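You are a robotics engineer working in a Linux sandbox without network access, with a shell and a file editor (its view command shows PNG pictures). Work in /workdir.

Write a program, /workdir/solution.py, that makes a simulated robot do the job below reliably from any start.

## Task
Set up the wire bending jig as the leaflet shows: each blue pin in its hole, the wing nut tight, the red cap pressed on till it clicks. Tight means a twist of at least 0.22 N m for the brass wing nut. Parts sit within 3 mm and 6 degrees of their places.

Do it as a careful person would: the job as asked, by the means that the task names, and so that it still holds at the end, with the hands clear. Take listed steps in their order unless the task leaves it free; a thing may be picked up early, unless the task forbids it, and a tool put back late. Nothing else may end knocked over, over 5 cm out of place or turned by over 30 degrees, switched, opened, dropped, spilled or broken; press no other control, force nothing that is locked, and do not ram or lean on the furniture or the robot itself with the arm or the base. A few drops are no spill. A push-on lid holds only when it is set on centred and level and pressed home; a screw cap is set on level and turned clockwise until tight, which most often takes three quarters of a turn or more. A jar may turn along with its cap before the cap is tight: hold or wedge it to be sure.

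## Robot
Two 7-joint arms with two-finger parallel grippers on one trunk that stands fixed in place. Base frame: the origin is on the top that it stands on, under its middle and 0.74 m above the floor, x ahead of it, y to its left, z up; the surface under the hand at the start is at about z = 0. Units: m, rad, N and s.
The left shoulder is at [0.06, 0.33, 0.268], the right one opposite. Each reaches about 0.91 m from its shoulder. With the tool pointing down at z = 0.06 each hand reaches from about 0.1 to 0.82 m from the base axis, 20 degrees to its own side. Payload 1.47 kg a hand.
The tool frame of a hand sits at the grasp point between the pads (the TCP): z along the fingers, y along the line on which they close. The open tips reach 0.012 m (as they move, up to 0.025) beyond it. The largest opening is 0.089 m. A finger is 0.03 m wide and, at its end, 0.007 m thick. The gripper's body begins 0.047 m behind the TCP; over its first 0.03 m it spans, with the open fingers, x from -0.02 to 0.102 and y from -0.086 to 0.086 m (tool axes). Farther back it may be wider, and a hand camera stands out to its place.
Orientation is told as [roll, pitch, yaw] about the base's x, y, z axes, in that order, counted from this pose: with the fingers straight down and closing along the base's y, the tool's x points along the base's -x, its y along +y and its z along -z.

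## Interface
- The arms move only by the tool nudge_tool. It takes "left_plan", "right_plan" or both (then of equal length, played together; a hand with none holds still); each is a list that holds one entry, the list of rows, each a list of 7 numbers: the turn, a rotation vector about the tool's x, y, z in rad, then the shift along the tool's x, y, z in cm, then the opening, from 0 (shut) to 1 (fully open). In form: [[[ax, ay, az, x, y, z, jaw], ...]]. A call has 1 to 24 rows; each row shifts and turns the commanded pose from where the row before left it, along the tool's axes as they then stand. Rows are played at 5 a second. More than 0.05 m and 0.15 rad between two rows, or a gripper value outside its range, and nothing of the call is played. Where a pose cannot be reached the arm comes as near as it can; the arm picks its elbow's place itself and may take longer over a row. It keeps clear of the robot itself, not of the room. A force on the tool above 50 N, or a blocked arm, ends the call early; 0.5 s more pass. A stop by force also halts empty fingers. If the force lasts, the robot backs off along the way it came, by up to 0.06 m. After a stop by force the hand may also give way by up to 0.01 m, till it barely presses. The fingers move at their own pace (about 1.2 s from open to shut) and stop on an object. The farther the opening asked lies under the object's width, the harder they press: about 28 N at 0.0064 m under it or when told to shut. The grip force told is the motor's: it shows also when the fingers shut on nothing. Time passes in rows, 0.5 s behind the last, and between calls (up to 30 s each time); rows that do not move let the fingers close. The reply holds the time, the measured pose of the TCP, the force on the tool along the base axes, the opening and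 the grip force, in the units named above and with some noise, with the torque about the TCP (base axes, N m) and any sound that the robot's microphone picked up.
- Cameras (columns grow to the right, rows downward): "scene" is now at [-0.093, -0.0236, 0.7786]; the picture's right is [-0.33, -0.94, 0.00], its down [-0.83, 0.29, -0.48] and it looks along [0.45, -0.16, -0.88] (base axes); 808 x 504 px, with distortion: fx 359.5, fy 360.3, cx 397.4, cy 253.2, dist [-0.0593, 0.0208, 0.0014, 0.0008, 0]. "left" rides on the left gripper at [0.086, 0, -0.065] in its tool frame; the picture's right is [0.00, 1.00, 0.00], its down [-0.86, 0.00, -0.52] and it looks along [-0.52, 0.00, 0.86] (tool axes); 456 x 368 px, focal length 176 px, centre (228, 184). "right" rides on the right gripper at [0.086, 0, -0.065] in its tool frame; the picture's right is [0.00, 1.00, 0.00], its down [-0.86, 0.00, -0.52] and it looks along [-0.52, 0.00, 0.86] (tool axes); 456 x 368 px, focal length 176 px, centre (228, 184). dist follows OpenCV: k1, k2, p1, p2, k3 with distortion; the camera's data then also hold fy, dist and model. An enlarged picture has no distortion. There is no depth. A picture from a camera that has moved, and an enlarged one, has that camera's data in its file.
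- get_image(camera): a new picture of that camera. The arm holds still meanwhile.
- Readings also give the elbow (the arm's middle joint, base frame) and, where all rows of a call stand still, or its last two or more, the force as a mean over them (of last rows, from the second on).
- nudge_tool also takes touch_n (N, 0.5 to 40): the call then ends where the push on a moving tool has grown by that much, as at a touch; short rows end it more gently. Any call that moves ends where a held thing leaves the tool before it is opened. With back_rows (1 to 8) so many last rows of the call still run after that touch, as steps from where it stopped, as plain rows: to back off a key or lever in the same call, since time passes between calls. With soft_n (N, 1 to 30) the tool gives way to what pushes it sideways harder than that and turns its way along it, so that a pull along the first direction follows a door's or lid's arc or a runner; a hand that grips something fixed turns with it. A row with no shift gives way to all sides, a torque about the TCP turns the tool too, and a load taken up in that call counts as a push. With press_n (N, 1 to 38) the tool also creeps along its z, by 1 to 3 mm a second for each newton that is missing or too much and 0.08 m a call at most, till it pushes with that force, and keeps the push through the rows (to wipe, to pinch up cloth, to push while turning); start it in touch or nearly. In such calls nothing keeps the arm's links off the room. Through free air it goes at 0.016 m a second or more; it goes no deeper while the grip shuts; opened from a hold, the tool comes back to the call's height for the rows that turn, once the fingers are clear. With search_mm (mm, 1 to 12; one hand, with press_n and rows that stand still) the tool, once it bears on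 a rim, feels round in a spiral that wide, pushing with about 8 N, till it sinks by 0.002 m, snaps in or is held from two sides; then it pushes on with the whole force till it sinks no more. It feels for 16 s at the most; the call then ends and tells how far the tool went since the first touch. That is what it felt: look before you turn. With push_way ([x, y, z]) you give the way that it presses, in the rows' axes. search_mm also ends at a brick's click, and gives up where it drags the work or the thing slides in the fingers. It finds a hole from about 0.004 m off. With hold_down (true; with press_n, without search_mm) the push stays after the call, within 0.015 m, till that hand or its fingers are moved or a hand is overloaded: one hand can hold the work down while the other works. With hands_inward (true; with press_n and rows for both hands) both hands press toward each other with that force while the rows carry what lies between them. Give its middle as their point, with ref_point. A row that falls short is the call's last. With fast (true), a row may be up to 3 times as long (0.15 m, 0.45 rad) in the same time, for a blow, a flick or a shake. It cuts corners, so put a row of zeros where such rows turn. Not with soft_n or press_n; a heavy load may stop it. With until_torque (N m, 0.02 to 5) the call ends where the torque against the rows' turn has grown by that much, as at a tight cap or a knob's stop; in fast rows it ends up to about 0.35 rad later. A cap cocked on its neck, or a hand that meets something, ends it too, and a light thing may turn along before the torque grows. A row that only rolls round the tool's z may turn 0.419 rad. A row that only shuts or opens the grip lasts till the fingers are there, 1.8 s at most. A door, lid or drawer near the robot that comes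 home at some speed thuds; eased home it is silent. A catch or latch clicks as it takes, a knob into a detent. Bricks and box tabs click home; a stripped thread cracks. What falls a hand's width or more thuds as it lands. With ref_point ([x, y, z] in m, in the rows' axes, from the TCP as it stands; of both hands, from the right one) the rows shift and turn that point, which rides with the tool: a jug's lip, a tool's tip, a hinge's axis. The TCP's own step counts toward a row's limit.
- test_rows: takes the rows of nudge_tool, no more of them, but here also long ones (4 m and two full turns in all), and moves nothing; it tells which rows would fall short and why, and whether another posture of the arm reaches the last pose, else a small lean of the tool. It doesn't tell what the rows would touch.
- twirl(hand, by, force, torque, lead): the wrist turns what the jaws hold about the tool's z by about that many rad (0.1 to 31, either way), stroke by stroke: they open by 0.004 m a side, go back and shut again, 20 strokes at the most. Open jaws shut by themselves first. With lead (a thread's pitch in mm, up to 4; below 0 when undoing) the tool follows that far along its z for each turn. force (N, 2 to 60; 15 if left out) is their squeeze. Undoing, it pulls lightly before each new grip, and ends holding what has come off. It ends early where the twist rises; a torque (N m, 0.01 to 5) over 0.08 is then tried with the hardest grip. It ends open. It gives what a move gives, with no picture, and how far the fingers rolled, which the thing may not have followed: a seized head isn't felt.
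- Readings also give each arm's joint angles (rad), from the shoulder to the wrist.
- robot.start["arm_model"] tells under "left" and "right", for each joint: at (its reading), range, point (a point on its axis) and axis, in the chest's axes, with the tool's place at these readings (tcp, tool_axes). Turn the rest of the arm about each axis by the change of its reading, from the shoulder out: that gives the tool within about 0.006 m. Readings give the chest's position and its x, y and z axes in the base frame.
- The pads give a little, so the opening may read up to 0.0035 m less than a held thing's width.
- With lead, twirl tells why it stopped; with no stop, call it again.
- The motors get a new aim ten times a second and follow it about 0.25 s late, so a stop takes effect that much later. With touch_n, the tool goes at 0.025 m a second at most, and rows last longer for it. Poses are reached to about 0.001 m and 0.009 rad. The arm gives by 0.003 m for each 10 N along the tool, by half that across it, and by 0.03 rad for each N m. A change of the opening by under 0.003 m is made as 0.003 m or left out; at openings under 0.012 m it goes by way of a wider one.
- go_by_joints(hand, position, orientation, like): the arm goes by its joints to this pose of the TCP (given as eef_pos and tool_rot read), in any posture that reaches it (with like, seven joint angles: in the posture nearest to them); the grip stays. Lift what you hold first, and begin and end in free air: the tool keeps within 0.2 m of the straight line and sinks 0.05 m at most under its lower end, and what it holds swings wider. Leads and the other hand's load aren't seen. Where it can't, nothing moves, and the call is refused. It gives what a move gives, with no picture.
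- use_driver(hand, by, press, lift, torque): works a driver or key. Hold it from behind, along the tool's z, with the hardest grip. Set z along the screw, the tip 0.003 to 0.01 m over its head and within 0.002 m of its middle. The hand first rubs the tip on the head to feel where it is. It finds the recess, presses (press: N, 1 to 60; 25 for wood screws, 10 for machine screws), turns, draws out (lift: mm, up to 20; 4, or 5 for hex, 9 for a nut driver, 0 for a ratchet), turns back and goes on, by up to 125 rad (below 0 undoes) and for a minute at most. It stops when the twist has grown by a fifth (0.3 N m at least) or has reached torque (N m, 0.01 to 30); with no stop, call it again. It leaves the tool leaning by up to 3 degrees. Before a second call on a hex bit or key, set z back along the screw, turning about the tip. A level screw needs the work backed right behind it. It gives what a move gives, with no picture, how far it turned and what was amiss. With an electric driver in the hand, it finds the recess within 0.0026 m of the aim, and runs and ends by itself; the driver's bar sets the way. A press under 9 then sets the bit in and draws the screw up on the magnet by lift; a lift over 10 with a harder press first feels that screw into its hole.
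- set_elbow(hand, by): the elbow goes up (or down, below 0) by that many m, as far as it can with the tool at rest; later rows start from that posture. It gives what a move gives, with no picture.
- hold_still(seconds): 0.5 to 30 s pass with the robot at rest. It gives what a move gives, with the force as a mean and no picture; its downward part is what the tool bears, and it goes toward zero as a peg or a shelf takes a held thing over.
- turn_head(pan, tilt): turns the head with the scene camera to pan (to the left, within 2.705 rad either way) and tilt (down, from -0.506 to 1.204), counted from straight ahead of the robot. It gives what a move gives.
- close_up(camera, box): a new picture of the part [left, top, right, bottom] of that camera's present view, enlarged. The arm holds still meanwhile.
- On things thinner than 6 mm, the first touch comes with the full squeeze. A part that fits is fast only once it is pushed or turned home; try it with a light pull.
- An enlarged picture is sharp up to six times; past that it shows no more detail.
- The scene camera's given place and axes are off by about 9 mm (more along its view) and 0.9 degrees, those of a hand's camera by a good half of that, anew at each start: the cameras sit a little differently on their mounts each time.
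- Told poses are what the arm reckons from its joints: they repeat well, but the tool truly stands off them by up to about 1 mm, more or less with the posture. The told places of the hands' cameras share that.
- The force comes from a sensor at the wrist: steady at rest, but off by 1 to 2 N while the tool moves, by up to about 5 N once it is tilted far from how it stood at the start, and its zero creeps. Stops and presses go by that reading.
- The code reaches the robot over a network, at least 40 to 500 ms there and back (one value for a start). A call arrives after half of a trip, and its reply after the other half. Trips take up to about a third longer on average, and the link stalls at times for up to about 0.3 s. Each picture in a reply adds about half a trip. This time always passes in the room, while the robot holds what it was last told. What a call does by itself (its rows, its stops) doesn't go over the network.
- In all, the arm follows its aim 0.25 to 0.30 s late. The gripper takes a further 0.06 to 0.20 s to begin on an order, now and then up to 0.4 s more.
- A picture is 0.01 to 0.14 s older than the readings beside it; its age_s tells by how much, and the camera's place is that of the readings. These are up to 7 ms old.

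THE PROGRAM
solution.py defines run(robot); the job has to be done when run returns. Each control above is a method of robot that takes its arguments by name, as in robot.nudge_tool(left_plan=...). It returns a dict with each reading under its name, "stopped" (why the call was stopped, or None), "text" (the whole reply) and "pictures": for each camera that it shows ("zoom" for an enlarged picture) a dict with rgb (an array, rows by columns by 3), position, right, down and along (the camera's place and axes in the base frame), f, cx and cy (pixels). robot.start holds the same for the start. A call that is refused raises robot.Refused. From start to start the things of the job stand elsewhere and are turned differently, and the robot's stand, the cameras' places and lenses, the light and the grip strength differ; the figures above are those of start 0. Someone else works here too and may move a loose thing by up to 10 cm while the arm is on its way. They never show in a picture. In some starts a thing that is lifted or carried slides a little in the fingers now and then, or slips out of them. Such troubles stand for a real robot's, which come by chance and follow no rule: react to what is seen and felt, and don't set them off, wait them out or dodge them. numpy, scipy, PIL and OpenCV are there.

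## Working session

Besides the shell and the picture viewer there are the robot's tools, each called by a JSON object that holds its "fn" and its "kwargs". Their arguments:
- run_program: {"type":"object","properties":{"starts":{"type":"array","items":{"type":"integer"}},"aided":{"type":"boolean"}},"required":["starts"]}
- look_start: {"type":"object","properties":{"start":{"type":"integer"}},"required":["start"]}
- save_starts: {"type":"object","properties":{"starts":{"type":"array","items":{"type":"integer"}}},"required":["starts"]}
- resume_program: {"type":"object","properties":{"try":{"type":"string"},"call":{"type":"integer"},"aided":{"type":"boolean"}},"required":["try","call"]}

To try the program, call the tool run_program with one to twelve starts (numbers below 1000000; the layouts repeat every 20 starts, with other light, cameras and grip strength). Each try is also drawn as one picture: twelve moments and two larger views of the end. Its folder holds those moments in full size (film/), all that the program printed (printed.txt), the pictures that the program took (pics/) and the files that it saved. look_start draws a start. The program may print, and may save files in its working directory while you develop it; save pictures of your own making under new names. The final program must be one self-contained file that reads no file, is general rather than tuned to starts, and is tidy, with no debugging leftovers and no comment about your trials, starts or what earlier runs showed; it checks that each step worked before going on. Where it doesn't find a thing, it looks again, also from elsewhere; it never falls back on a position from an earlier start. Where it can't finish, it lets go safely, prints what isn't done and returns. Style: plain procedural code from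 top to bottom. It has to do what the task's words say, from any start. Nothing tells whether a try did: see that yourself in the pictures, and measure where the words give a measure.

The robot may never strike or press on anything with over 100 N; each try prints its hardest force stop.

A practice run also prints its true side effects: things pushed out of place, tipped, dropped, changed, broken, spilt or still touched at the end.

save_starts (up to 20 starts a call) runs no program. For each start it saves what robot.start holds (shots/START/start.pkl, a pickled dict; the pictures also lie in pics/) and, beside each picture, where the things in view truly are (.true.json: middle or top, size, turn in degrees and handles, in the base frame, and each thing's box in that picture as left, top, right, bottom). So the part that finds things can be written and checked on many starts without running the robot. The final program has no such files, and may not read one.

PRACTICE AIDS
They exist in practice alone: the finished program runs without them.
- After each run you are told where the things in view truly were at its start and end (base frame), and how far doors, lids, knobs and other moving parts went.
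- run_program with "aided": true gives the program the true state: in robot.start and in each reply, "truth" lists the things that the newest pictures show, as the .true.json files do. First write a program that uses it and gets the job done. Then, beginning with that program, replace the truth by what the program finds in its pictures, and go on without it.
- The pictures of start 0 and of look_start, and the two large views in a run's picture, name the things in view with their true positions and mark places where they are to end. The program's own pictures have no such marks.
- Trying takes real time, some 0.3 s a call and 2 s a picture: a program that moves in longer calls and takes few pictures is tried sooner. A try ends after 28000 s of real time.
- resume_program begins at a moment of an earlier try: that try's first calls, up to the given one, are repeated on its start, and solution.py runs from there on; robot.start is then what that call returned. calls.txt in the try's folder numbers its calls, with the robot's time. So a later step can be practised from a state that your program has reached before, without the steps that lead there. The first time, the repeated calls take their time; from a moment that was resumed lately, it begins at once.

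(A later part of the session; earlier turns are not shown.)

```bash
cd /workdir; cat src/s01_geom.py src/s02_jig.py
```

```text
"""Set up the wire bending jig as its leaflet shows, with either hand, one part at a time."""

from functools import lru_cache

import cv2
import numpy as np
from scipy.optimize import least_squares
from scipy.spatial import ConvexHull, cKDTree
from scipy.spatial.transform import Rotation

MM = 0.001
UP = np.array([0.0, 0.0, 1.0])
HANDS = ("left", "right")


# ---------------------------------------------------------------- poses (4 x 4, singly or in stacks)

def turn(vector):
    return Rotation.from_rotvec(vector).as_matrix()


def turn_of(matrix):
    return Rotation.from_matrix(matrix).as_rotvec()


def about(axis, angle):
    return turn(np.multiply.outer(angle, np.eye(3)["xyz".index(axis)]))


def pose(place=(0, 0, 0), axes=np.eye(3)):
    frame = np.zeros(np.broadcast_shapes(np.shape(place)[:-1], np.shape(axes)[:-2]) + (4, 4))
    frame[..., :3, :3], frame[..., :3, 3], frame[..., 3, 3] = axes, place, 1
    return frame


def inverse(frame):
    return pose(-frame[:3, :3].T @ frame[:3, 3], frame[:3, :3].T)


def apply(frame, points):
    turned = np.asarray(points) @ np.swapaxes(frame[..., :3, :3], -1, -2)
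    return turned + (frame[:3, 3] if frame.ndim == 2 else frame[:, None, :3, 3])


def shifted(frame, by):
    return pose(frame[..., :3, 3] + by, frame[..., :3, :3])


def length(vector):
    return np.linalg.norm(vector, axis=-1)


def unit(vector):
    return vector / np.maximum(length(vector), 1e-12)[..., None]


def apart(a, b):
    return length(a[..., :3, 3] - b[..., :3, 3])


def angle_between(a, b):
    return np.arccos(np.clip((unit(a) * unit(b)).sum(-1), -1, 1))


def ramp(values, low, high):
    return np.clip((values - low) / (high - low), 0, 1)


def grid(*ticks):
    return np.stack(np.meshgrid(*ticks, indexing="ij"), -1).reshape(-1, len(ticks)).astype(float)


def sphere_points(count):
    index = np.arange(count) + 0.5
    z, around = 1 - 2 * index / count, np.pi * (1 + 5 ** 0.5) * index
    return np.c_[np.sqrt(1 - z * z) * np.cos(around), np.sqrt(1 - z * z) * np.sin(around), z]


# ---------------------------------------------------------------- convex solids (sizes given in mm)

def box(xs, ys, zs, bevel=0.0):
    corners = [grid(*[(a, b) if i == full else (a + bevel, b - bevel) for i, (a, b) in enumerate((xs, ys, zs))])
               for full in range(3)]
    return np.unique(np.vstack(corners), axis=0) * MM


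def circle(radius, z, x=0.0, y=0.0, count=32):
    around = np.arange(count) * 2 * np.pi / count
    return np.c_[x + radius * np.cos(around), y + radius * np.sin(around), np.full(count, z)] * MM


def rod(radius, low, high, bevel=0.0, x=0.0, y=0.0):
    levels = [(radius - bevel, low), (radius, low + bevel), (radius, high - bevel), (radius - bevel, high)]
    return np.vstack([circle(r, z, x, y) for r, z in levels])


def faces(corners):
    return np.unique(ConvexHull(corners).equations.round(7), axis=0)


def skin(corners, spacing):
    """Points over the edges and face diagonals of a solid, about spacing (m) apart."""
    ends = np.unique(np.sort(ConvexHull(corners).simplices[:, [0, 1, 1, 2, 2, 0]].reshape(-1, 2)), axis=0)
    points = np.vstack([corners] + [np.linspace(a, b, int(length(b - a) / spacing) + 2) for a, b in corners[ends]])
    return points[np.unique(np.round(points * 2 / spacing), axis=0, return_index=True)[1]]


def ray_spans(planes, points, directions):
    """Where each ray enters and leaves a solid, shrunk a trifle."""
    depth = points @ planes[:, :3].T + planes[:, 3] + 0.05 * MM
    rate = directions @ planes[:, :3].T
    reach = -depth / np.where(np.abs(rate) < 1e-9, 1e-9, rate)
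    return np.where(rate <= -1e-9, reach, -9).max(1), np.where(rate > -1e-9, reach, 9).min(1)


def shape(solids, bores=(), plain=(), spacing=1.5):
    """Edge samples of a union of solids. A bore's rim is (radius, z, x, y, facing, solid);
    the solids listed in plain lack the part's paint."""
    rows = []
    for number, corners in enumerate(solids):
        hull = ConvexHull(corners)
        for face, others in enumerate(hull.neighbors):
            for opposite, other in enumerate(others):
                n1, n2 = hull.equations[face, :3], hull.equations[other, :3]
                if other < face or n1 @ n2 > 0.9999:
                    continue
                a, b = corners[np.delete(hull.simplices[face], opposite)]
                count = max(1, round(length(b - a) / (spacing * MM)))
                rows += [[*(a + (b - a) * (k + 0.5) / count), *unit(b - a), *n1, *n2,
                          n1 @ n2 < 0.8, number, length(b - a) / count] for k in range(count)]
    for radius, z, x, y, facing, number in bores:
        for point in circle(radius, z, x, y, 20):
            along = unit(np.cross(UP, point - np.array([x, y, z]) * MM))
            rows.append([*point, *along, *(UP * facing), *(UP * facing), True, number, radius * MM * np.pi / 10])
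    rows = np.array(rows, float)
    owner = rows[:, 13].astype(int)
    return dict(solids=solids, planes=[faces(corners) for corners in solids], plain=plain,
                at=rows[:, 0:3], along=rows[:, 3:6], n1=rows[:, 6:9], n2=rows[:, 9:12], sharp=rows[:, 12] > 0,
                owner=owner, length=rows[:, 14], painted=~np.isin(owner, plain),
                skin=np.vstack([skin(corners, 6 * MM) for corners in solids]), corners=np.vstack(solids),
                radius=length(np.vstack(solids)).max())


def visible_edges(model, eye):
    """The edge samples seen from eye, and which of them border on the background."""
    toward = unit(eye - model["at"])
    front1, front2 = (model["n1"] * toward).sum(1) > 0, (model["n2"] * toward).sum(1) > 0
    index = np.flatnonzero((front1 != front2) | (front1 & model["sharp"]))
    seen, outline = np.ones(len(index), bool), (front1 != front2)[index]
    for number, planes in enumerate(model["planes"] if len(model["planes"]) > 1 else []):
        enter, leave = ray_spans(planes, model["at"][index], toward[index])
        hit = (enter < leave) & (model["owner"][index] != number)
        seen &= ~(hit & (leave > 0))
        outline &= ~hit
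    return index[seen], outline[seen]


# ---------------------------------------------------------------- the jig, from the middle of the plate's top

def hole(row, column):
    """A place of the plate's grid as the leaflet shows it from above: rows from the back, columns from the left."""
    return np.array([60 - 30 * row, 90 - 30 * column, 0]) * MM


HOLE_RADIUS = 6.35 * MM
HOLES = np.array([hole(row, column) for row in range(5) for column in range(5) if (row, column) != (4, 1)])
BLANKS = np.array([hole(row + 0.5, column + 0.5) for row in range(4) for column in range(4)]
                  + [hole(row, 5) for row in range(5)])
STUD = hole(4, 1)
POST = np.array([50, -80, 0]) * MM
PLATE_TOP, BOARD_TOP = 36 * MM, 14 * MM
CRADLE = [box((-67, -53), (-92, -68), (0, 10)), box((-67, -53), (-92, -87), (0, 17)), box((-67, -53), (-73, -68), (0, 17))]
FIXTURES = [
    box((-80, 80), (-110, 110), (-22, 0)),                      # plate
    box((-170, 130), (-430, 430), (-36, -22)),                  # board
    rod(6, 0, 31, 1.2, 50, -80), rod(4, 0, 21, 0.5, -60, 60),   # post and stud
    *CRADLE,
    box((-96, -80), (-50, 50), (-22, -14)), box((80, 96), (-50, 50), (-22, -14)),
    box((-50, 50), (-122, 122), (-22, -14)),                    # cleats
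    box((48, 82), (168, 402), (-22, -8)), box((-132, -98), (238, 302), (-22, -8)),
    box((-132, -98), (-247, -183), (-22, -8)),                  # racks
    box((40, 90), (-231, -221), (-22, -14)), box((40, 90), (-320, -310), (-22, -14)),   # rests of the lever
    box((360, 560), (-1100, 1100), (-36, 1500)),                # wall behind the bench
]
SHADED = CRADLE + [box((-81, -80), (-110, 110), (-22, 0))] + [box((-80, 80), (y, y + 1), (-22, 0)) for y in (-111, 110)]
LABEL = box((-167, -147), (-51, 51), (-23, -22))
LEAFLET = shape([box((0, 4), (-210, 210), (0, 302))], spacing=5)


# ---------------------------------------------------------------- the parts

def ring(radius, height):
    rims = [(r, side * z, 0, 0, side, 0) for side in (1, -1) for r, z in ((7.2, height / 2), (6.35, height / 2 - 0.85))]
    return shape([rod(radius, -height / 2, height / 2, 0.5)], rims)


def wing(side):
    outline = [(5.3, -5.1), (17.2, 0), (20.1, 5.4), (20, 11.8), (16.2, 14.9), (12, 14), (9.9, 10), (6.3, 3.5)]
    return np.array([(side * x, y, z) for x, z in outline for y in (-1.8, 1.8)]) * MM


def grip(axis, width, patch, spare=10, cost=0.0, whole=False):
    """A way to hold a part: the line the pads close on, its width there, the points that they can bear on (or must,
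    if whole) and how much wider they open beforehand (mm)."""
    return dict(axis=unit(np.array(axis, float)), width=width * MM, opening=(width + spare) * MM,
                openings=(width * MM, (width + spare) * MM), patch=patch * MM, cost=cost, whole=whole)


def ticks(half, middle=0.0):
    return middle + np.linspace(-half, half, int(half) + 1)


def across(radius, half, middle=0.0):
    return grip((0, 1, 0), 2 * radius, grid([0], [0], ticks(half, middle)))


def by_faces(radius, height):
    return grip((0, 0, 1), height, circle(radius, 0, count=24) / MM, cost=1.0)


UPRIGHT, ON_SIDE, ON_FLANK = np.eye(3), about("y", np.pi / 2), about("x", np.pi / 2)
# On a flat top the nut rolls onto a wing; with its hub in the lever's cradle it stays level.
CRADLED = pose(np.array([-56.5, -80, 19.7]) * MM, about("z", -np.pi / 2) @ ON_FLANK)
# Each part's attitudes for resting are listed best first; its twins are the turns that leave its outline much the same.
PARTS = {
    "block": dict(shape([box((-8.9, 8.9), (-23.8, 23.8), (-8.9, 8.9))] + [rod(6, -21, -8.9, 1.2, 0, y) for y in (-15, 15)],
                        plain=(1, 2)),
                  paint="yellow", symmetry="half", rests=(UPRIGHT, ON_SIDE), twins=pose(axes=about("y", np.pi / 2 * np.arange(1, 4))),
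                  grips=[grip((1, 0, 0), 18, grid([0], ticks(12), ticks(8)), spare=12),
                         grip((0, 1, 0), 48, grid(ticks(8), [0], ticks(8)), spare=14, cost=0.5)]),
    "lever": dict(shape([rod(14, -6, 6, 0.5, 143.5), box((18.5, 131.5), (-6, 6), (-5, 5.5)),
                         box((-21.5, 21.5), (-8.75, 8.75), (-6, 6), 2)],
                        [(7.2, 6 * side, 143.5, 0, side, 0) for side in (1, -1)], plain=(0, 1), spacing=2.5),
                  paint="red", symmetry="flat", rests=(UPRIGHT,),
                  grips=[grip((0, 1, 0), 12, grid(ticks(12, 85), [0], ticks(5)), spare=14)]),
    "pin": dict(shape([rod(6, -20, 20, 1.5)]), paint="blue", symmetry="ends", rests=(UPRIGHT, ON_SIDE), grips=[across(6, 18.5)]),
    "black former": dict(ring(15, 16), paint="black", symmetry="ends", rests=(UPRIGHT, ON_SIDE), grips=[across(15, 7.5), by_faces(11, 16)]),
    "brass former": dict(ring(11, 16), paint="yellow", symmetry="ends", rests=(UPRIGHT, ON_SIDE), grips=[across(11, 7.5), by_faces(9, 16)]),
    "collar": dict(ring(13, 10), paint="white", symmetry="ends", rests=(UPRIGHT, ON_SIDE), grips=[across(13, 4.5), by_faces(10, 10)]),
    "cap": dict(shape([np.vstack([circle(10.6, -8), circle(11, -7.6), circle(11, 4.8), circle(8.1, 6.8), circle(4.5, 8)])],
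                      [(6.9, -8, 0, 0, -1, 0), (6.1, -7.2, 0, 0, -1, 0)]),
                paint="red", symmetry="round", rests=(UPRIGHT, ON_SIDE), twins=pose(-2 * MM * UP, about("x", [np.pi])),
                grips=[across(11, 6, -1.5), by_faces(3, 16)]),
    "bar": dict(shape([box((-25.9, 25.9), (-9.9, 9.9), (-6.4, 6.4)), rod(6, -16.4, -6.4, 1.2, 16, 0)],
                      [(4.5, side * 6.4, -14, 0, side, 0) for side in (1, -1)], plain=(1,)),
                paint="green", symmetry="none", rests=(about("y", -0.26), ON_FLANK), twins=pose(axes=turn(np.pi * np.eye(3))),
                grips=[grip((0, 1, 0), 20, grid(ticks(12), [0], ticks(6)), spare=12),
                       grip((1, 0, 0), 52, grid([0], ticks(9), ticks(6)), spare=14, cost=0.5)]),
    "nut": dict(shape([rod(8.4, -6, 6, 0.5), wing(1), wing(-1)], [(5, side * 6, 0, 0, side, 0) for side in (1, -1)]),
                paint="yellow", symmetry="half", rests=(UPRIGHT, CRADLED),
                grips=[grip((0, 1, 0), 17, grid([0], [0], ticks(5.5))),
                       grip((1, 0, 0), 40, grid([0], [-1.5, 1.5], ticks(3, 8.6)), spare=16),
                       grip((0, 0, 1), 21, grid(ticks(13), [0], [4.4]), spare=12, whole=True)]),
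}

# The leaflet's steps in their order: a name, the kind of part and its pose on the plate.
PIN_HOLES = [(0, 2), (1, 1), (1, 3), (2, 4), (3, 3)]
STEPS = [("yellow stop block", "block", pose(hole(1.5, 0) + 9 * MM * UP, about("z", np.pi / 2))),
         ("green clamp bar", "bar", pose(STUD + np.array([0, -14, 6.4]) * MM, about("z", -np.pi / 2))),
         ("wing nut", "nut", pose(STUD + 18.8 * MM * UP)),
         *[(f"pin in row {row + 1}, column {column + 1}", "pin", pose(hole(row, column) + 4 * MM * UP)) for row, column in PIN_HOLES],
         ("far black former", "black former", pose(hole(1, 3) + 8 * MM * UP)),
         ("brass former", "brass former", pose(hole(2, 4) + 8 * MM * UP)),
         ("near black former", "black former", pose(hole(3, 3) + 8 * MM * UP)),
         ("white collar", "collar", pose(POST + 5 * MM * UP)),
         ("lever", "lever", pose(POST + np.array([-143.5, 0, 16]) * MM)),
         ("red cap", "cap", pose(POST + 30 * MM * UP))]


# ---------------------------------------------------------------- the gripper, in the tool's frame

WIDEST = 89 * MM
LENS = pose(np.array([86, 0, -64.5]) * MM, about("y", -0.5445) @ about("z", np.pi / 2))
BODY = [np.vstack([box((-20, 20), (-53, 53), (-100, -47)), box((-38, 38), (-38, 38), (-150, -110))]),
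        box((-57, -20), (-30, 30), (-138, -95)), box((66, 102), (-16, 16), (-85, -47)),
        np.vstack([box((66, 90), (-14, 14), (-85, -75)), box((30, 45), (-14, 14), (-150, -125))]),
        circle(46, -150, count=10).tolist() + circle(46, -200, count=10).tolist()]


def fingertip(opening):
    """How far the tips reach beyond the TCP."""
    return np.sqrt((55 * MM) ** 2 - (opening / 2 - 9 * MM) ** 2) - 30 * MM


def finger_solids(opening):
    """The two pads, then the links behind them."""
    inner, tip = opening / MM / 2, fingertip(opening) / MM
    bone = [(inner, tip - 46), (inner, tip - 12), (inner + 7, tip - 6), (inner + 16, tip - 16), (inner + 18, tip - 38), (inner + 33, tip - 58)]
    knuckle = [(inner + 5, tip - 46), (inner + 33, tip - 58), (51 + 0.8 * inner, -50 - 0.56 * inner), (35, -95), (10, -75)]
    solids = [box((-15, 15), (inner, inner + 7), (tip - 40, tip))]
    solids += [np.array([(x, y, z) for y, z in outline for x in (-half, half)]) * MM for outline, half in ((bone, 9), (knuckle, 14))]
    return [solid * [1, side, 1] for solid in solids for side in (1, -1)]


@lru_cache(None)
def gripper_points(*openings):
    """Points over the gripper at these openings, and the room (m) that each needs under it."""
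    pads, links = [], [skin(np.array(solid), 14 * MM) for solid in BODY]
    for opening in openings:
        solids = finger_solids(opening)
        pads += [skin(solid, 7 * MM) for solid in solids[:2]]
        links += [skin(solid, 12 * MM) for solid in solids[2:]]
    pads, links = np.vstack(pads), np.vstack(links)
    return np.vstack([pads, links]), np.r_[np.full(len(pads), 1.3 * MM), np.full(len(links), 3 * MM)]
```

```bash
cd /workdir; cat src/s03_pic.py src/s04_search.py
```

```text
# ---------------------------------------------------------------- pictures

def make_view(picture, camera, told):
    """A picture with its camera's pose as told and as corrected; tones are log brightness and two log colour ratios."""
    colours = cv2.GaussianBlur(picture["rgb"].astype(np.float32), (0, 0), 0.8) + 10
    logs = np.log(colours)
    tones = np.dstack([logs.mean(2), logs[..., [0, 2]] - logs[..., 1:2] - camera["balance"]])
    return dict(told=told, camera=told @ camera["mount"], f=picture["f"], centre=np.array([picture["cx"], picture["cy"]]) - 0.5,
                tones=tones.astype(np.float32), colours=colours, blockers=[], heights=None)


def project(view, points):
    local = apply(inverse(view["camera"]), points)
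    return view["centre"] + view["f"] * local[..., :2] / np.maximum(local[..., 2:], 1e-3)


def sample(image, pixels):
    pixels = pixels.astype(np.float32)
    return cv2.remap(image, pixels[..., 0], pixels[..., 1], cv2.INTER_LINEAR, borderMode=cv2.BORDER_REPLICATE)


def in_frame(view, pixels, margin=2):
    rows, columns = view["tones"].shape[:2]
    return ((pixels > margin) & (pixels < np.array([columns, rows]) - 1 - margin)).all(-1)


def unblocked(view, points):
    """Which points neither the fingers nor anything on the map hides in this view."""
    free, toward = np.ones(len(points), bool), view["camera"][:3, 3] - points
    for planes in view["blockers"]:
        enter, leave = ray_spans(planes, points, toward)
        free &= ~((enter < leave) & (leave > 0) & (enter < 1))
    if view["heights"] is not None:
        sights = points[:, None] + unit(toward)[:, None] * np.geomspace(3 * MM, 0.08, 20)[:, None]
        free &= (sights[..., 2] > height_at(view["heights"], sights) - MM).all(1)
    return free


def paint_map(view, paint):
    """How much each pixel looks like that paint, from 0 to 1."""
    if paint not in view:
        view[paint] = paint_of(view["tones"], paint).astype(np.float32)
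    return view[paint]


def paint_of(tones, paint):
    light, red, blue = cv2.split(cv2.GaussianBlur(tones, (0, 0), 0.7))
    if paint == "blue":
        return ramp(blue - red, 0.4, 0.7) * ramp(blue, 0.1, 0.25)
    if paint == "green":
        return ramp(-red, 0.2, 0.4) * ramp(-blue, -0.05, 0.05)
    if paint == "red":
        return ramp(red + 0.8 * blue, 0.25, 0.5) * ramp(red, 0.3, 0.5)
    if paint == "orange":
        return ramp(red, 0.4, 0.55)
    if paint == "yellow":
        return ramp(-blue - 1.3 * red, 0.12, 0.3) * ramp(red, -0.1, 0.0)
    around = np.median(light)
    neutral = ramp(np.hypot(red, blue), 0.3, 0.15)
    return neutral * (ramp(light - around, 0.05, 0.4) if paint == "white" else ramp(around - light, 0.0, 0.6))


# ---------------------------------------------------------------- fitting a shape to pictures

def edge_matches(model, frame, view, reach):
    """For each visible edge sample the best picture edge within reach (m) along its normal."""
    eye = view["camera"][:3, 3]
    index, outline = visible_edges(model, apply(inverse(frame), eye))
    points = apply(frame, model["at"][index])
    pixels = project(view, points)
    tangent = project(view, points + MM * model["along"][index] @ frame[:3, :3].T) - pixels
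    scale = view["f"] / max(apply(inverse(view["camera"]), frame[:3, 3])[2], 0.05)
    size = length(tangent) / (scale * MM) * model["length"][index] / MM
    tangent = unit(tangent)
    normal = tangent[:, ::-1] * [1, -1]
    outward = project(view, points + MM * (model["n1"][index] + model["n2"][index]) @ frame[:3, :3].T) - pixels
    normal *= np.where((normal * outward).sum(1) < 0, -1, 1)[:, None]
    keep = in_frame(view, pixels) & unblocked(view, points)
    if keep.sum() < 4:
        return None
    index, outline, points, pixels, tangent, normal, size = (a[keep] for a in (index, outline, points, pixels, tangent, normal, size))
    step = max(0.5, reach * scale / 10)
    gap = int(np.ceil(1.2 / step))
    count = int(np.ceil(reach * scale / step)) + 1
    offsets = np.arange(-count - gap, count + gap + 1) * step
    line = pixels[:, None] + offsets[None, :, None] * normal[:, None]
    spread = [tangent[:, None] * k * min(2.0, 0.4 * MM * scale) for k in (-1, 0, 1)]
    profile = sum(sample(view["colours"], line + s) for s in spread) @ np.array([[0.33, 1.3, 0], [0.33, -1.3, -1.3], [0.33, 0, 1.3]])
    change = length(profile[:, 2 * gap:] - profile[:, :-2 * gap])
    strength = change / profile[:, gap:-gap, 0]
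    if "paint" in model:
        painted = sum(sample(paint_map(view, model["paint"]), line + s) for s in spread) / 3
        within, beyond = painted[:, :-2 * gap], painted[:, 2 * gap:]
        favour = (1 + np.clip(2 * (within - beyond), -0.7, 1.0)) * (1 - 0.5 * np.minimum(within, beyond))
        strength *= np.where((outline & model["painted"][index])[:, None], favour, 1)
    offsets = offsets[gap:-gap]
    peak = (change[:, 1:-1] >= change[:, :-2]) & (change[:, 1:-1] > change[:, 2:])
    merit = np.where(peak, np.sqrt(strength[:, 1:-1]), 0) * np.exp(-(offsets[1:-1] / (reach * scale)) ** 2)
    rows, best = np.arange(len(merit)), merit.argmax(1) + 1
    before, top, after = change[rows, best - 1], change[rows, best], change[rows, best + 1]
    offset = offsets[best] + step * np.clip(0.5 * (before - after) / np.minimum(before - 2 * top + after, -1e-9), -1, 1)
    clarity = np.where(merit.max(1) > 0, ramp(strength[rows, best], 0.02, 0.12), 0)
    return dict(points=points, normal=normal, pixels=pixels, offset=offset, clarity=clarity, scale=scale,
                outline=outline, weight=size * np.where(outline, 1.0, 0.7))


def refine(model, frame, views, reaches=(3, 2, 1.4, 1, 0.7, 0.5, 0.5), hold=None):
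    """Pull a pose onto the picture edges. hold is (pose, tolerances of turn and shift along the base axes)."""
    for reach in reaches:
        slopes, misses, weights = [], [], []
        for view in views:
            match = edge_matches(model, frame, view, reach * MM)
            if match is None:
                continue
            local = apply(inverse(view["camera"]), match["points"])
            push = np.c_[match["normal"], -(match["normal"] * local[:, :2]).sum(1) / local[:, 2]] * view["f"] / local[:, 2:]
            push = push @ view["camera"][:3, :3].T / match["scale"]
            slopes.append(np.c_[np.cross(match["points"] - frame[:3, 3], push), push])
            misses.append(match["offset"] / match["scale"])
            weights.append(match["weight"] * match["clarity"])
        if not slopes:
            return frame
        slopes, misses, weights = np.vstack(slopes), np.concatenate(misses), np.concatenate(weights)
        noise = 0.35 * reach * MM
        stiffness, pull = np.diag(1 / np.array([0.3] * 3 + [0.01] * 3) ** 2), np.zeros(6)
        if hold is not None:
            firm = np.diag(1 / np.asarray(hold[1]) ** 2)
            stiffness = stiffness + firm
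            pull = firm @ np.r_[turn_of(hold[0][:3, :3] @ frame[:3, :3].T), hold[0][:3, 3] - frame[:3, 3]]
        move = np.zeros(6)
        for _ in range(4):
            trust = 0.2 * weights / (1 + ((misses - slopes @ move) / noise) ** 2) / noise ** 2
            move = np.linalg.solve(slopes.T @ (slopes * trust[:, None]) + stiffness, slopes.T @ (trust * misses) + pull)
        frame = pose(frame[:3, 3] + move[3:], turn(move[:3]) @ frame[:3, :3])
    return frame


def silhouette(view, solids):
    mask = np.zeros(view["tones"].shape[:2], np.uint8)
    for corners in solids:
        cv2.fillConvexPoly(mask, cv2.convexHull(project(view, corners).clip(-9000, 9000).round().astype(np.int32)), 1)
    return mask


def agreement(model, frame, views):
    """The lengths (mm) of a shape's edges that the pictures do and don't bear out; inner edges may well be too faint."""
    lengths = np.zeros(2)
    for view in views:
        blur = max(0.35 * MM, 1.3 * length(frame[:3, 3] - view["camera"][:3, 3]) / view["f"])
        match = edge_matches(model, frame, view, 1.5 * blur)
        if match is not None and match["outline"].any():
            near, outline = match["clarity"] * np.exp(-(match["offset"] / match["scale"] / blur) ** 2), match["outline"]
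            inner = cKDTree(match["pixels"][outline]).query(match["pixels"])[0] / match["scale"] > MM + blur
            lengths += np.array([near * (outline | inner), (1 - near) * (outline + 0.3 * inner)]) @ match["weight"]
    return lengths


def settle(model, frame, views, tolerances):
    """The best of several fits that start at or near frame and keep to it within tolerances, and the share of its edges borne out."""
    nudges = np.vstack([np.eye(6), -np.eye(6)]) * np.minimum(tolerances, [0.1] * 3 + [1.5 * MM] * 3)
    starts = [frame] + [pose(frame[:3, 3] + nudge[3:], turn(nudge[:3]) @ frame[:3, :3]) for nudge in nudges]
    fits = [refine(model, start, views, (1.4, 1, 0.7, 0.5), (frame, tolerances)) for start in starts]
    fits.append(refine(model, frame, views, hold=(frame, tolerances)))
    lengths = np.array([agreement(model, fit, views) for fit in fits])
    best = (lengths @ [1, -1]).argmax()
    return fits[best], lengths[best, 0] / max(lengths[best].sum(), 30.0)


def top_view(view, image, centre, half):
    """A map of the view spread on the level of centre, 2 mm to the cell (rows run along x), and the cells' places."""
    xs, ys = (centre[i] + np.arange(-half[i], half[i], 2 * MM) for i in (0, 1))
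    points = np.dstack([*np.meshgrid(xs, ys, indexing="ij"), np.full((len(xs), len(ys)), centre[2])])
    pixels = project(view, points)
    return sample(image, pixels) * in_frame(view, pixels), points


def spot_plate(view, centre, half, yaws):
    """The plate's pose where its pattern of dark holes fits best, and how well."""
    light, points = top_view(view, view["tones"][..., 0], centre, half)
    light = cv2.GaussianBlur(light, (0, 0), 1.0)
    around = np.min([np.roll(light, cells, axis) for cells in (-6, 6) for axis in (0, 1)], axis=0)
    dark = cv2.GaussianBlur(ramp(around - light, 0, 0.2), (0, 0), 1.0)
    best = (-1, None)
    for yaw in yaws:
        kernel = np.zeros((141, 141), np.float32)
        cells = np.round(HOLES @ about("z", yaw).T / (2 * MM)).astype(int) + 70
        kernel[cells[:, 0], cells[:, 1]] = 1 / len(HOLES)
        score = cv2.filter2D(dark, -1, kernel, borderType=cv2.BORDER_CONSTANT)
        if score.max() > best[0]:
            best = (score.max(), pose(points[np.unravel_index(score.argmax(), score.shape)], about("z", yaw)))
    return best


def find_holes(view, plate, holes, reach):
    """The numbers of the holes whose rims show within reach (m) of their expected places, and their pixels."""
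    step, count = 0.25 * MM, int((HOLE_RADIUS + 2 * MM + reach) / (0.25 * MM))
    patch = (grid(*[np.arange(-count, count + 1)] * 2, [0]) * step).reshape(2 * count + 1, -1, 3)
    rim = length(patch)
    band = np.exp(-((rim - HOLE_RADIUS) / step) ** 2)
    kernels = [(band * patch[..., i] / np.maximum(rim, step) / band.sum()).astype(np.float32) for i in (0, 1)]
    numbers, pixels = [], []
    for number, place in enumerate(holes):
        border = apply(plate, place + circle(HOLE_RADIUS / MM + 1, 0, count=8))
        if not (in_frame(view, project(view, border)).all() and unblocked(view, border).all()):
            continue
        light = cv2.GaussianBlur(sample(view["tones"][..., 0], project(view, apply(plate, place + patch))), (0, 0), 1.0)
        slopes = np.gradient(light)
        soften = np.hypot(*slopes) + 0.03
        score = sum(cv2.filter2D(s / soften, -1, k) for s, k in zip(slopes, kernels)) * (rim < reach)
        i, j = np.unravel_index(score.argmax(), score.shape)
        if score[i, j] > 0.3 and rim[i, j] < reach - 2 * step:
            top = np.maximum(score[i - 2:i + 3, j - 2:j + 3] - 0.8 * score[i, j], 0)
            middle = (patch[i - 2:i + 3, j - 2:j + 3] * top[..., None]).sum((0, 1)) / top.sum()
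            numbers.append(number)
            pixels.append(project(view, apply(plate, place + middle)))
    return numbers, np.array(pixels).reshape(-1, 2)


def fit_holes(view, plate, holes, pixels):
    def misses(x):
        return (project(view, apply(plate @ pose(x[3:], turn(x[:3])), holes)) - pixels).ravel()
    x = least_squares(misses, np.zeros(6), loss="soft_l1", f_scale=0.3).x
    return plate @ pose(x[3:], turn(x[:3]))


def trial_turns(symmetry):
    """Orientations that cover all the ways in which a part can lie."""
    if symmetry == "flat":
        return np.concatenate([about("z", np.radians(np.arange(0, 360, 2))) @ about("y", pitch) for pitch in (0, -0.1, 0.1)])
    axes = sphere_points(300 if symmetry in ("round", "ends") else 110)
    axes = np.vstack([UP, axes])
    axes = axes[axes[:, 2] > -0.05] if symmetry == "ends" else axes
    spins = {"half": np.arange(0, np.pi, np.pi / 10), "none": np.arange(0, 2 * np.pi, np.pi / 10)}.get(symmetry, [0.0])
    tilts = turn(unit(np.cross(UP, axes)) * np.arccos(axes[:, 2:]))
    return np.concatenate([tilts @ about("z", spin) for spin in spins])


def templates(model):
    """For many lines of sight: edge samples, points inside the painted outline and points just outside it."""
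    if "templates" not in model:
        sights, rows, chance = sphere_points(260), [], np.random.default_rng(0)
        for sight in sights:
            index, outline = visible_edges(model, sight)
            size = model["length"][index] * np.linalg.norm(np.cross(model["along"][index], sight), axis=1) * np.where(outline, 1.0, 0.6)
            edge = index[np.searchsorted(np.cumsum(size), (np.arange(40) + 0.5) / 40 * size.sum())]
            border = np.cumsum(size * (outline & model["painted"][index]) + 1e-9)
            rim = index[np.searchsorted(border, (np.arange(14) + 0.5) / 14 * border[-1])]
            out = unit(np.cross(model["along"][rim], sight))
            out *= np.sign((out * (model["n1"][rim] + model["n2"][rim])).sum(1))[:, None]
            rows.append((model["at"][edge], model["along"][edge], model["at"][rim] - 2.2 * MM * out, model["at"][rim] + 2.2 * MM * out))
        model["templates"] = (cKDTree(sights), *(np.array(column) for column in zip(*rows)))
    return model["templates"]


def evidence(view, paint, centre, count):
    """The view re-aimed at centre, a mm to the pixel: eight maps of edges by direction, then paint and its lack."""
    eye = view["camera"][:3, 3]
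    sight = unit(centre - eye)
    right = unit(np.cross(view["camera"][:3, 1], sight))
    axes = np.array([right, np.cross(sight, right), sight])
    steps = (np.arange(-2 * count, 2 * count + 2) - 0.5) * 0.5 * MM
    pixels = project(view, centre + steps[None, :, None] * axes[0] + steps[:, None, None] * axes[1])
    inside = in_frame(view, pixels).astype(np.float32)
    tones = cv2.GaussianBlur(sample(view["tones"], pixels), (0, 0), 0.8)
    down, across = np.gradient(tones, axis=(0, 1))
    xx, xy, yy = (across * across).sum(2), (across * down).sum(2), (down * down).sum(2)
    heading, strength = 0.5 * np.arctan2(2 * xy, xx - yy), np.sqrt(xx + yy)
    strength = ramp(strength - 0.8 * cv2.GaussianBlur(strength, (0, 0), 3), 0.0, 0.03) * inside
    size, spread = (2 * count + 1,) * 2, cv2.getStructuringElement(cv2.MORPH_ELLIPSE, (5, 5))
    maps = [cv2.GaussianBlur(cv2.dilate((strength * np.cos(heading - k * np.pi / 8) ** 8).astype(np.float32), spread), (0, 0), 1.5) for k in range(8)]
    painted = sample(paint_map(view, paint), pixels) * inside
    maps += [painted, 1 - painted]
    return np.array([cv2.resize(m, size, interpolation=cv2.INTER_AREA) for m in maps]), axes, np.linalg.norm(centre - eye)


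def search(model, views, centre, spread, count=10):
    """The few most promising poses of a part within spread (m) of centre."""
    turns = trial_turns(model["symmetry"])
    tree, edges, tangents, inner, outer = templates(model)
    reach = int(spread / (2 * MM))
    half = int(model["radius"] / MM * 1.3) + 4 * reach + 6
    places = grid(*[np.arange(-reach, reach + 1)] * 3) * 2 * MM
    places = places[length(places) <= spread]
    total = np.zeros((len(turns), len(places)), np.float32)
    for view in views:
        maps, axes, distance = evidence(view, model["paint"], centre, half)
        nearest = tree.query(-axes[2] @ turns)[1]
        local = np.concatenate([edges[nearest], inner[nearest], outer[nearest]], 1) @ (axes @ turns).transpose(0, 2, 1)
        cells = np.round(local[..., :2] * distance / (distance + local[..., 2:]) / MM).astype(int).clip(2 * reach - half, half - 2 * reach) + half - 2 * reach
        flat = tangents[nearest] @ (axes @ turns).transpose(0, 2, 1)
        layer = np.c_[np.round(np.arctan2(flat[..., 0], -flat[..., 1]) * 8 / np.pi).astype(int) % 8,
                      np.full(inner[nearest].shape[:2], 8), np.full(outer[nearest].shape[:2], 9)]
        windows = np.lib.stride_tricks.sliding_window_view(maps, (4 * reach + 1,) * 2, axis=(1, 2))
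        response = np.zeros((len(turns), 4 * reach + 1, 4 * reach + 1), np.float32)
        for k in range(layer.shape[1]):
            response += windows[layer[:, k], cells[:, k, 1], cells[:, k, 0]]
        shifts = np.round(places @ axes[:2].T / MM).astype(int).clip(-2 * reach, 2 * reach) + 2 * reach
        total += response[:, shifts[:, 1], shifts[:, 0]]
    chosen = []
    for number in np.argsort(-total.max(1))[:300]:
        frame = pose(centre + places[total[number].argmax()], turns[number])
        if all(turn_apart(model, frame, other) > 0.45 for other in chosen):
            chosen.append(frame)
            if len(chosen) == count:
                break
    return chosen


def turn_apart(model, a, b):
    """The angle between two poses of a part, its symmetry aside."""
    if model["symmetry"] in ("round", "ends"):
        angle = angle_between(a[:3, 2], b[:3, 2])
        return min(angle, np.pi - angle) if model["symmetry"] == "ends" else angle
    spins = (0, np.pi) if model["symmetry"] == "half" else (0,)
    return min(np.linalg.norm(turn_of(a[:3, :3].T @ b[:3, :3] @ about("z", spin))) for spin in spins)


def likeness(model, frame, views, by_paint):
    """From 0 to 1: how well the pictures bear out a part's edges and, for that share, its paint ending at its outline."""
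    tree, _, _, inner, outer = templates(model)
    contrasts = []
    for view in views:
        nearest = tree.query(unit(apply(inverse(frame), view["camera"][:3, 3])))[1]
        inside, outside = apply(frame, inner[nearest]), apply(frame, outer[nearest])
        seen = in_frame(view, project(view, inside)) & unblocked(view, (inside + outside) / 2)
        painted = sample(paint_map(view, model["paint"]), project(view, np.array([inside, outside])))
        contrasts += list((painted[0] - painted[1])[seen])
    found, missed = agreement(model, frame, views)
    return found / max(found + missed, 45.0) * (1 - by_paint * ramp(np.sum(contrasts) / max(len(contrasts), 6), 0.5, 0.0))


def cap_ends(frame, views):
    """Above 0 if the views show a cap's dark bore at its lower end or none at its upper end, below 0 if the other way round."""
    total = 0.0
    for view in views:
        facing_up = unit(view["camera"][:3, 3] - frame[:3, 3]) @ frame[:3, 2]
        rings = apply(frame, np.array([circle(radius, 7 if facing_up > 0 else -8) for radius in (3, 9)]))
        middle, rim = np.median(sample(view["tones"][..., 0], project(view, rings)), axis=1)
        total -= facing_up * np.clip(rim - middle - 0.15, -0.15, 0.15) / 0.15
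    return total


def landings(model, frame, view, floor):
    """The poses along the line of sight at which a part comes to lie on the floor map."""
    frames = shifted(frame, np.arange(-80, 60)[:, None] * MM * unit(frame[:3, 3] - view["camera"][:3, 3]))
    clear = headroom(floor, frames, model["corners"]) > -0.5 * MM
    return list(frames[:-1][clear[:-1] & ~clear[1:]]) or [frame]


def locate(model, views, centre, spread, floor=None):
    """The pose of a part near centre that fits the views best, and its likeness. With a floor map, one view will do."""
    def polish(frame, reaches):
        if floor is None:
            return refine(model, frame, views, reaches)
        for reach in reaches:
            frame = min(landings(model, frame, views[0], floor), key=lambda other: apart(other, frame))
            frame = refine(model, frame, views, [reach], hold=(frame, [9, 9, 9, 9, 9, MM]))
        return frame

    def merit(frame):
        upright = floor is not None and abs(frame[2, 2]) > 0.995
        ends = 50 * cap_ends(frame, views) if model is PARTS["cap"] and floor is None else 0
        return agreement(model, frame, views) @ [1.0 + 0.08 * upright, -1.0] + ends

    frames = search(model, views, centre, spread)
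    if floor is not None:
        frames = [landing for frame in frames for landing in landings(model, frame, views[0], floor)]
    frames = sorted((polish(frame, (4, 3, 2, 1.4, 1)) for frame in frames), key=merit)
    best = max((polish(frame, (2, 1.4, 1, 0.7, 0.5)) for frame in frames[-3:]), key=merit)
    if floor is None:
        best = max([best] + [polish(best @ twin, (3, 2, 1.4, 1, 0.7, 0.5)) for twin in model.get("twins", ())], key=merit)
        best = settle(model, best, views, [1.0] * 3 + [0.02] * 3)[0]
    return best, likeness(model, best, views, 0.35 if floor is None else 0.6)
```

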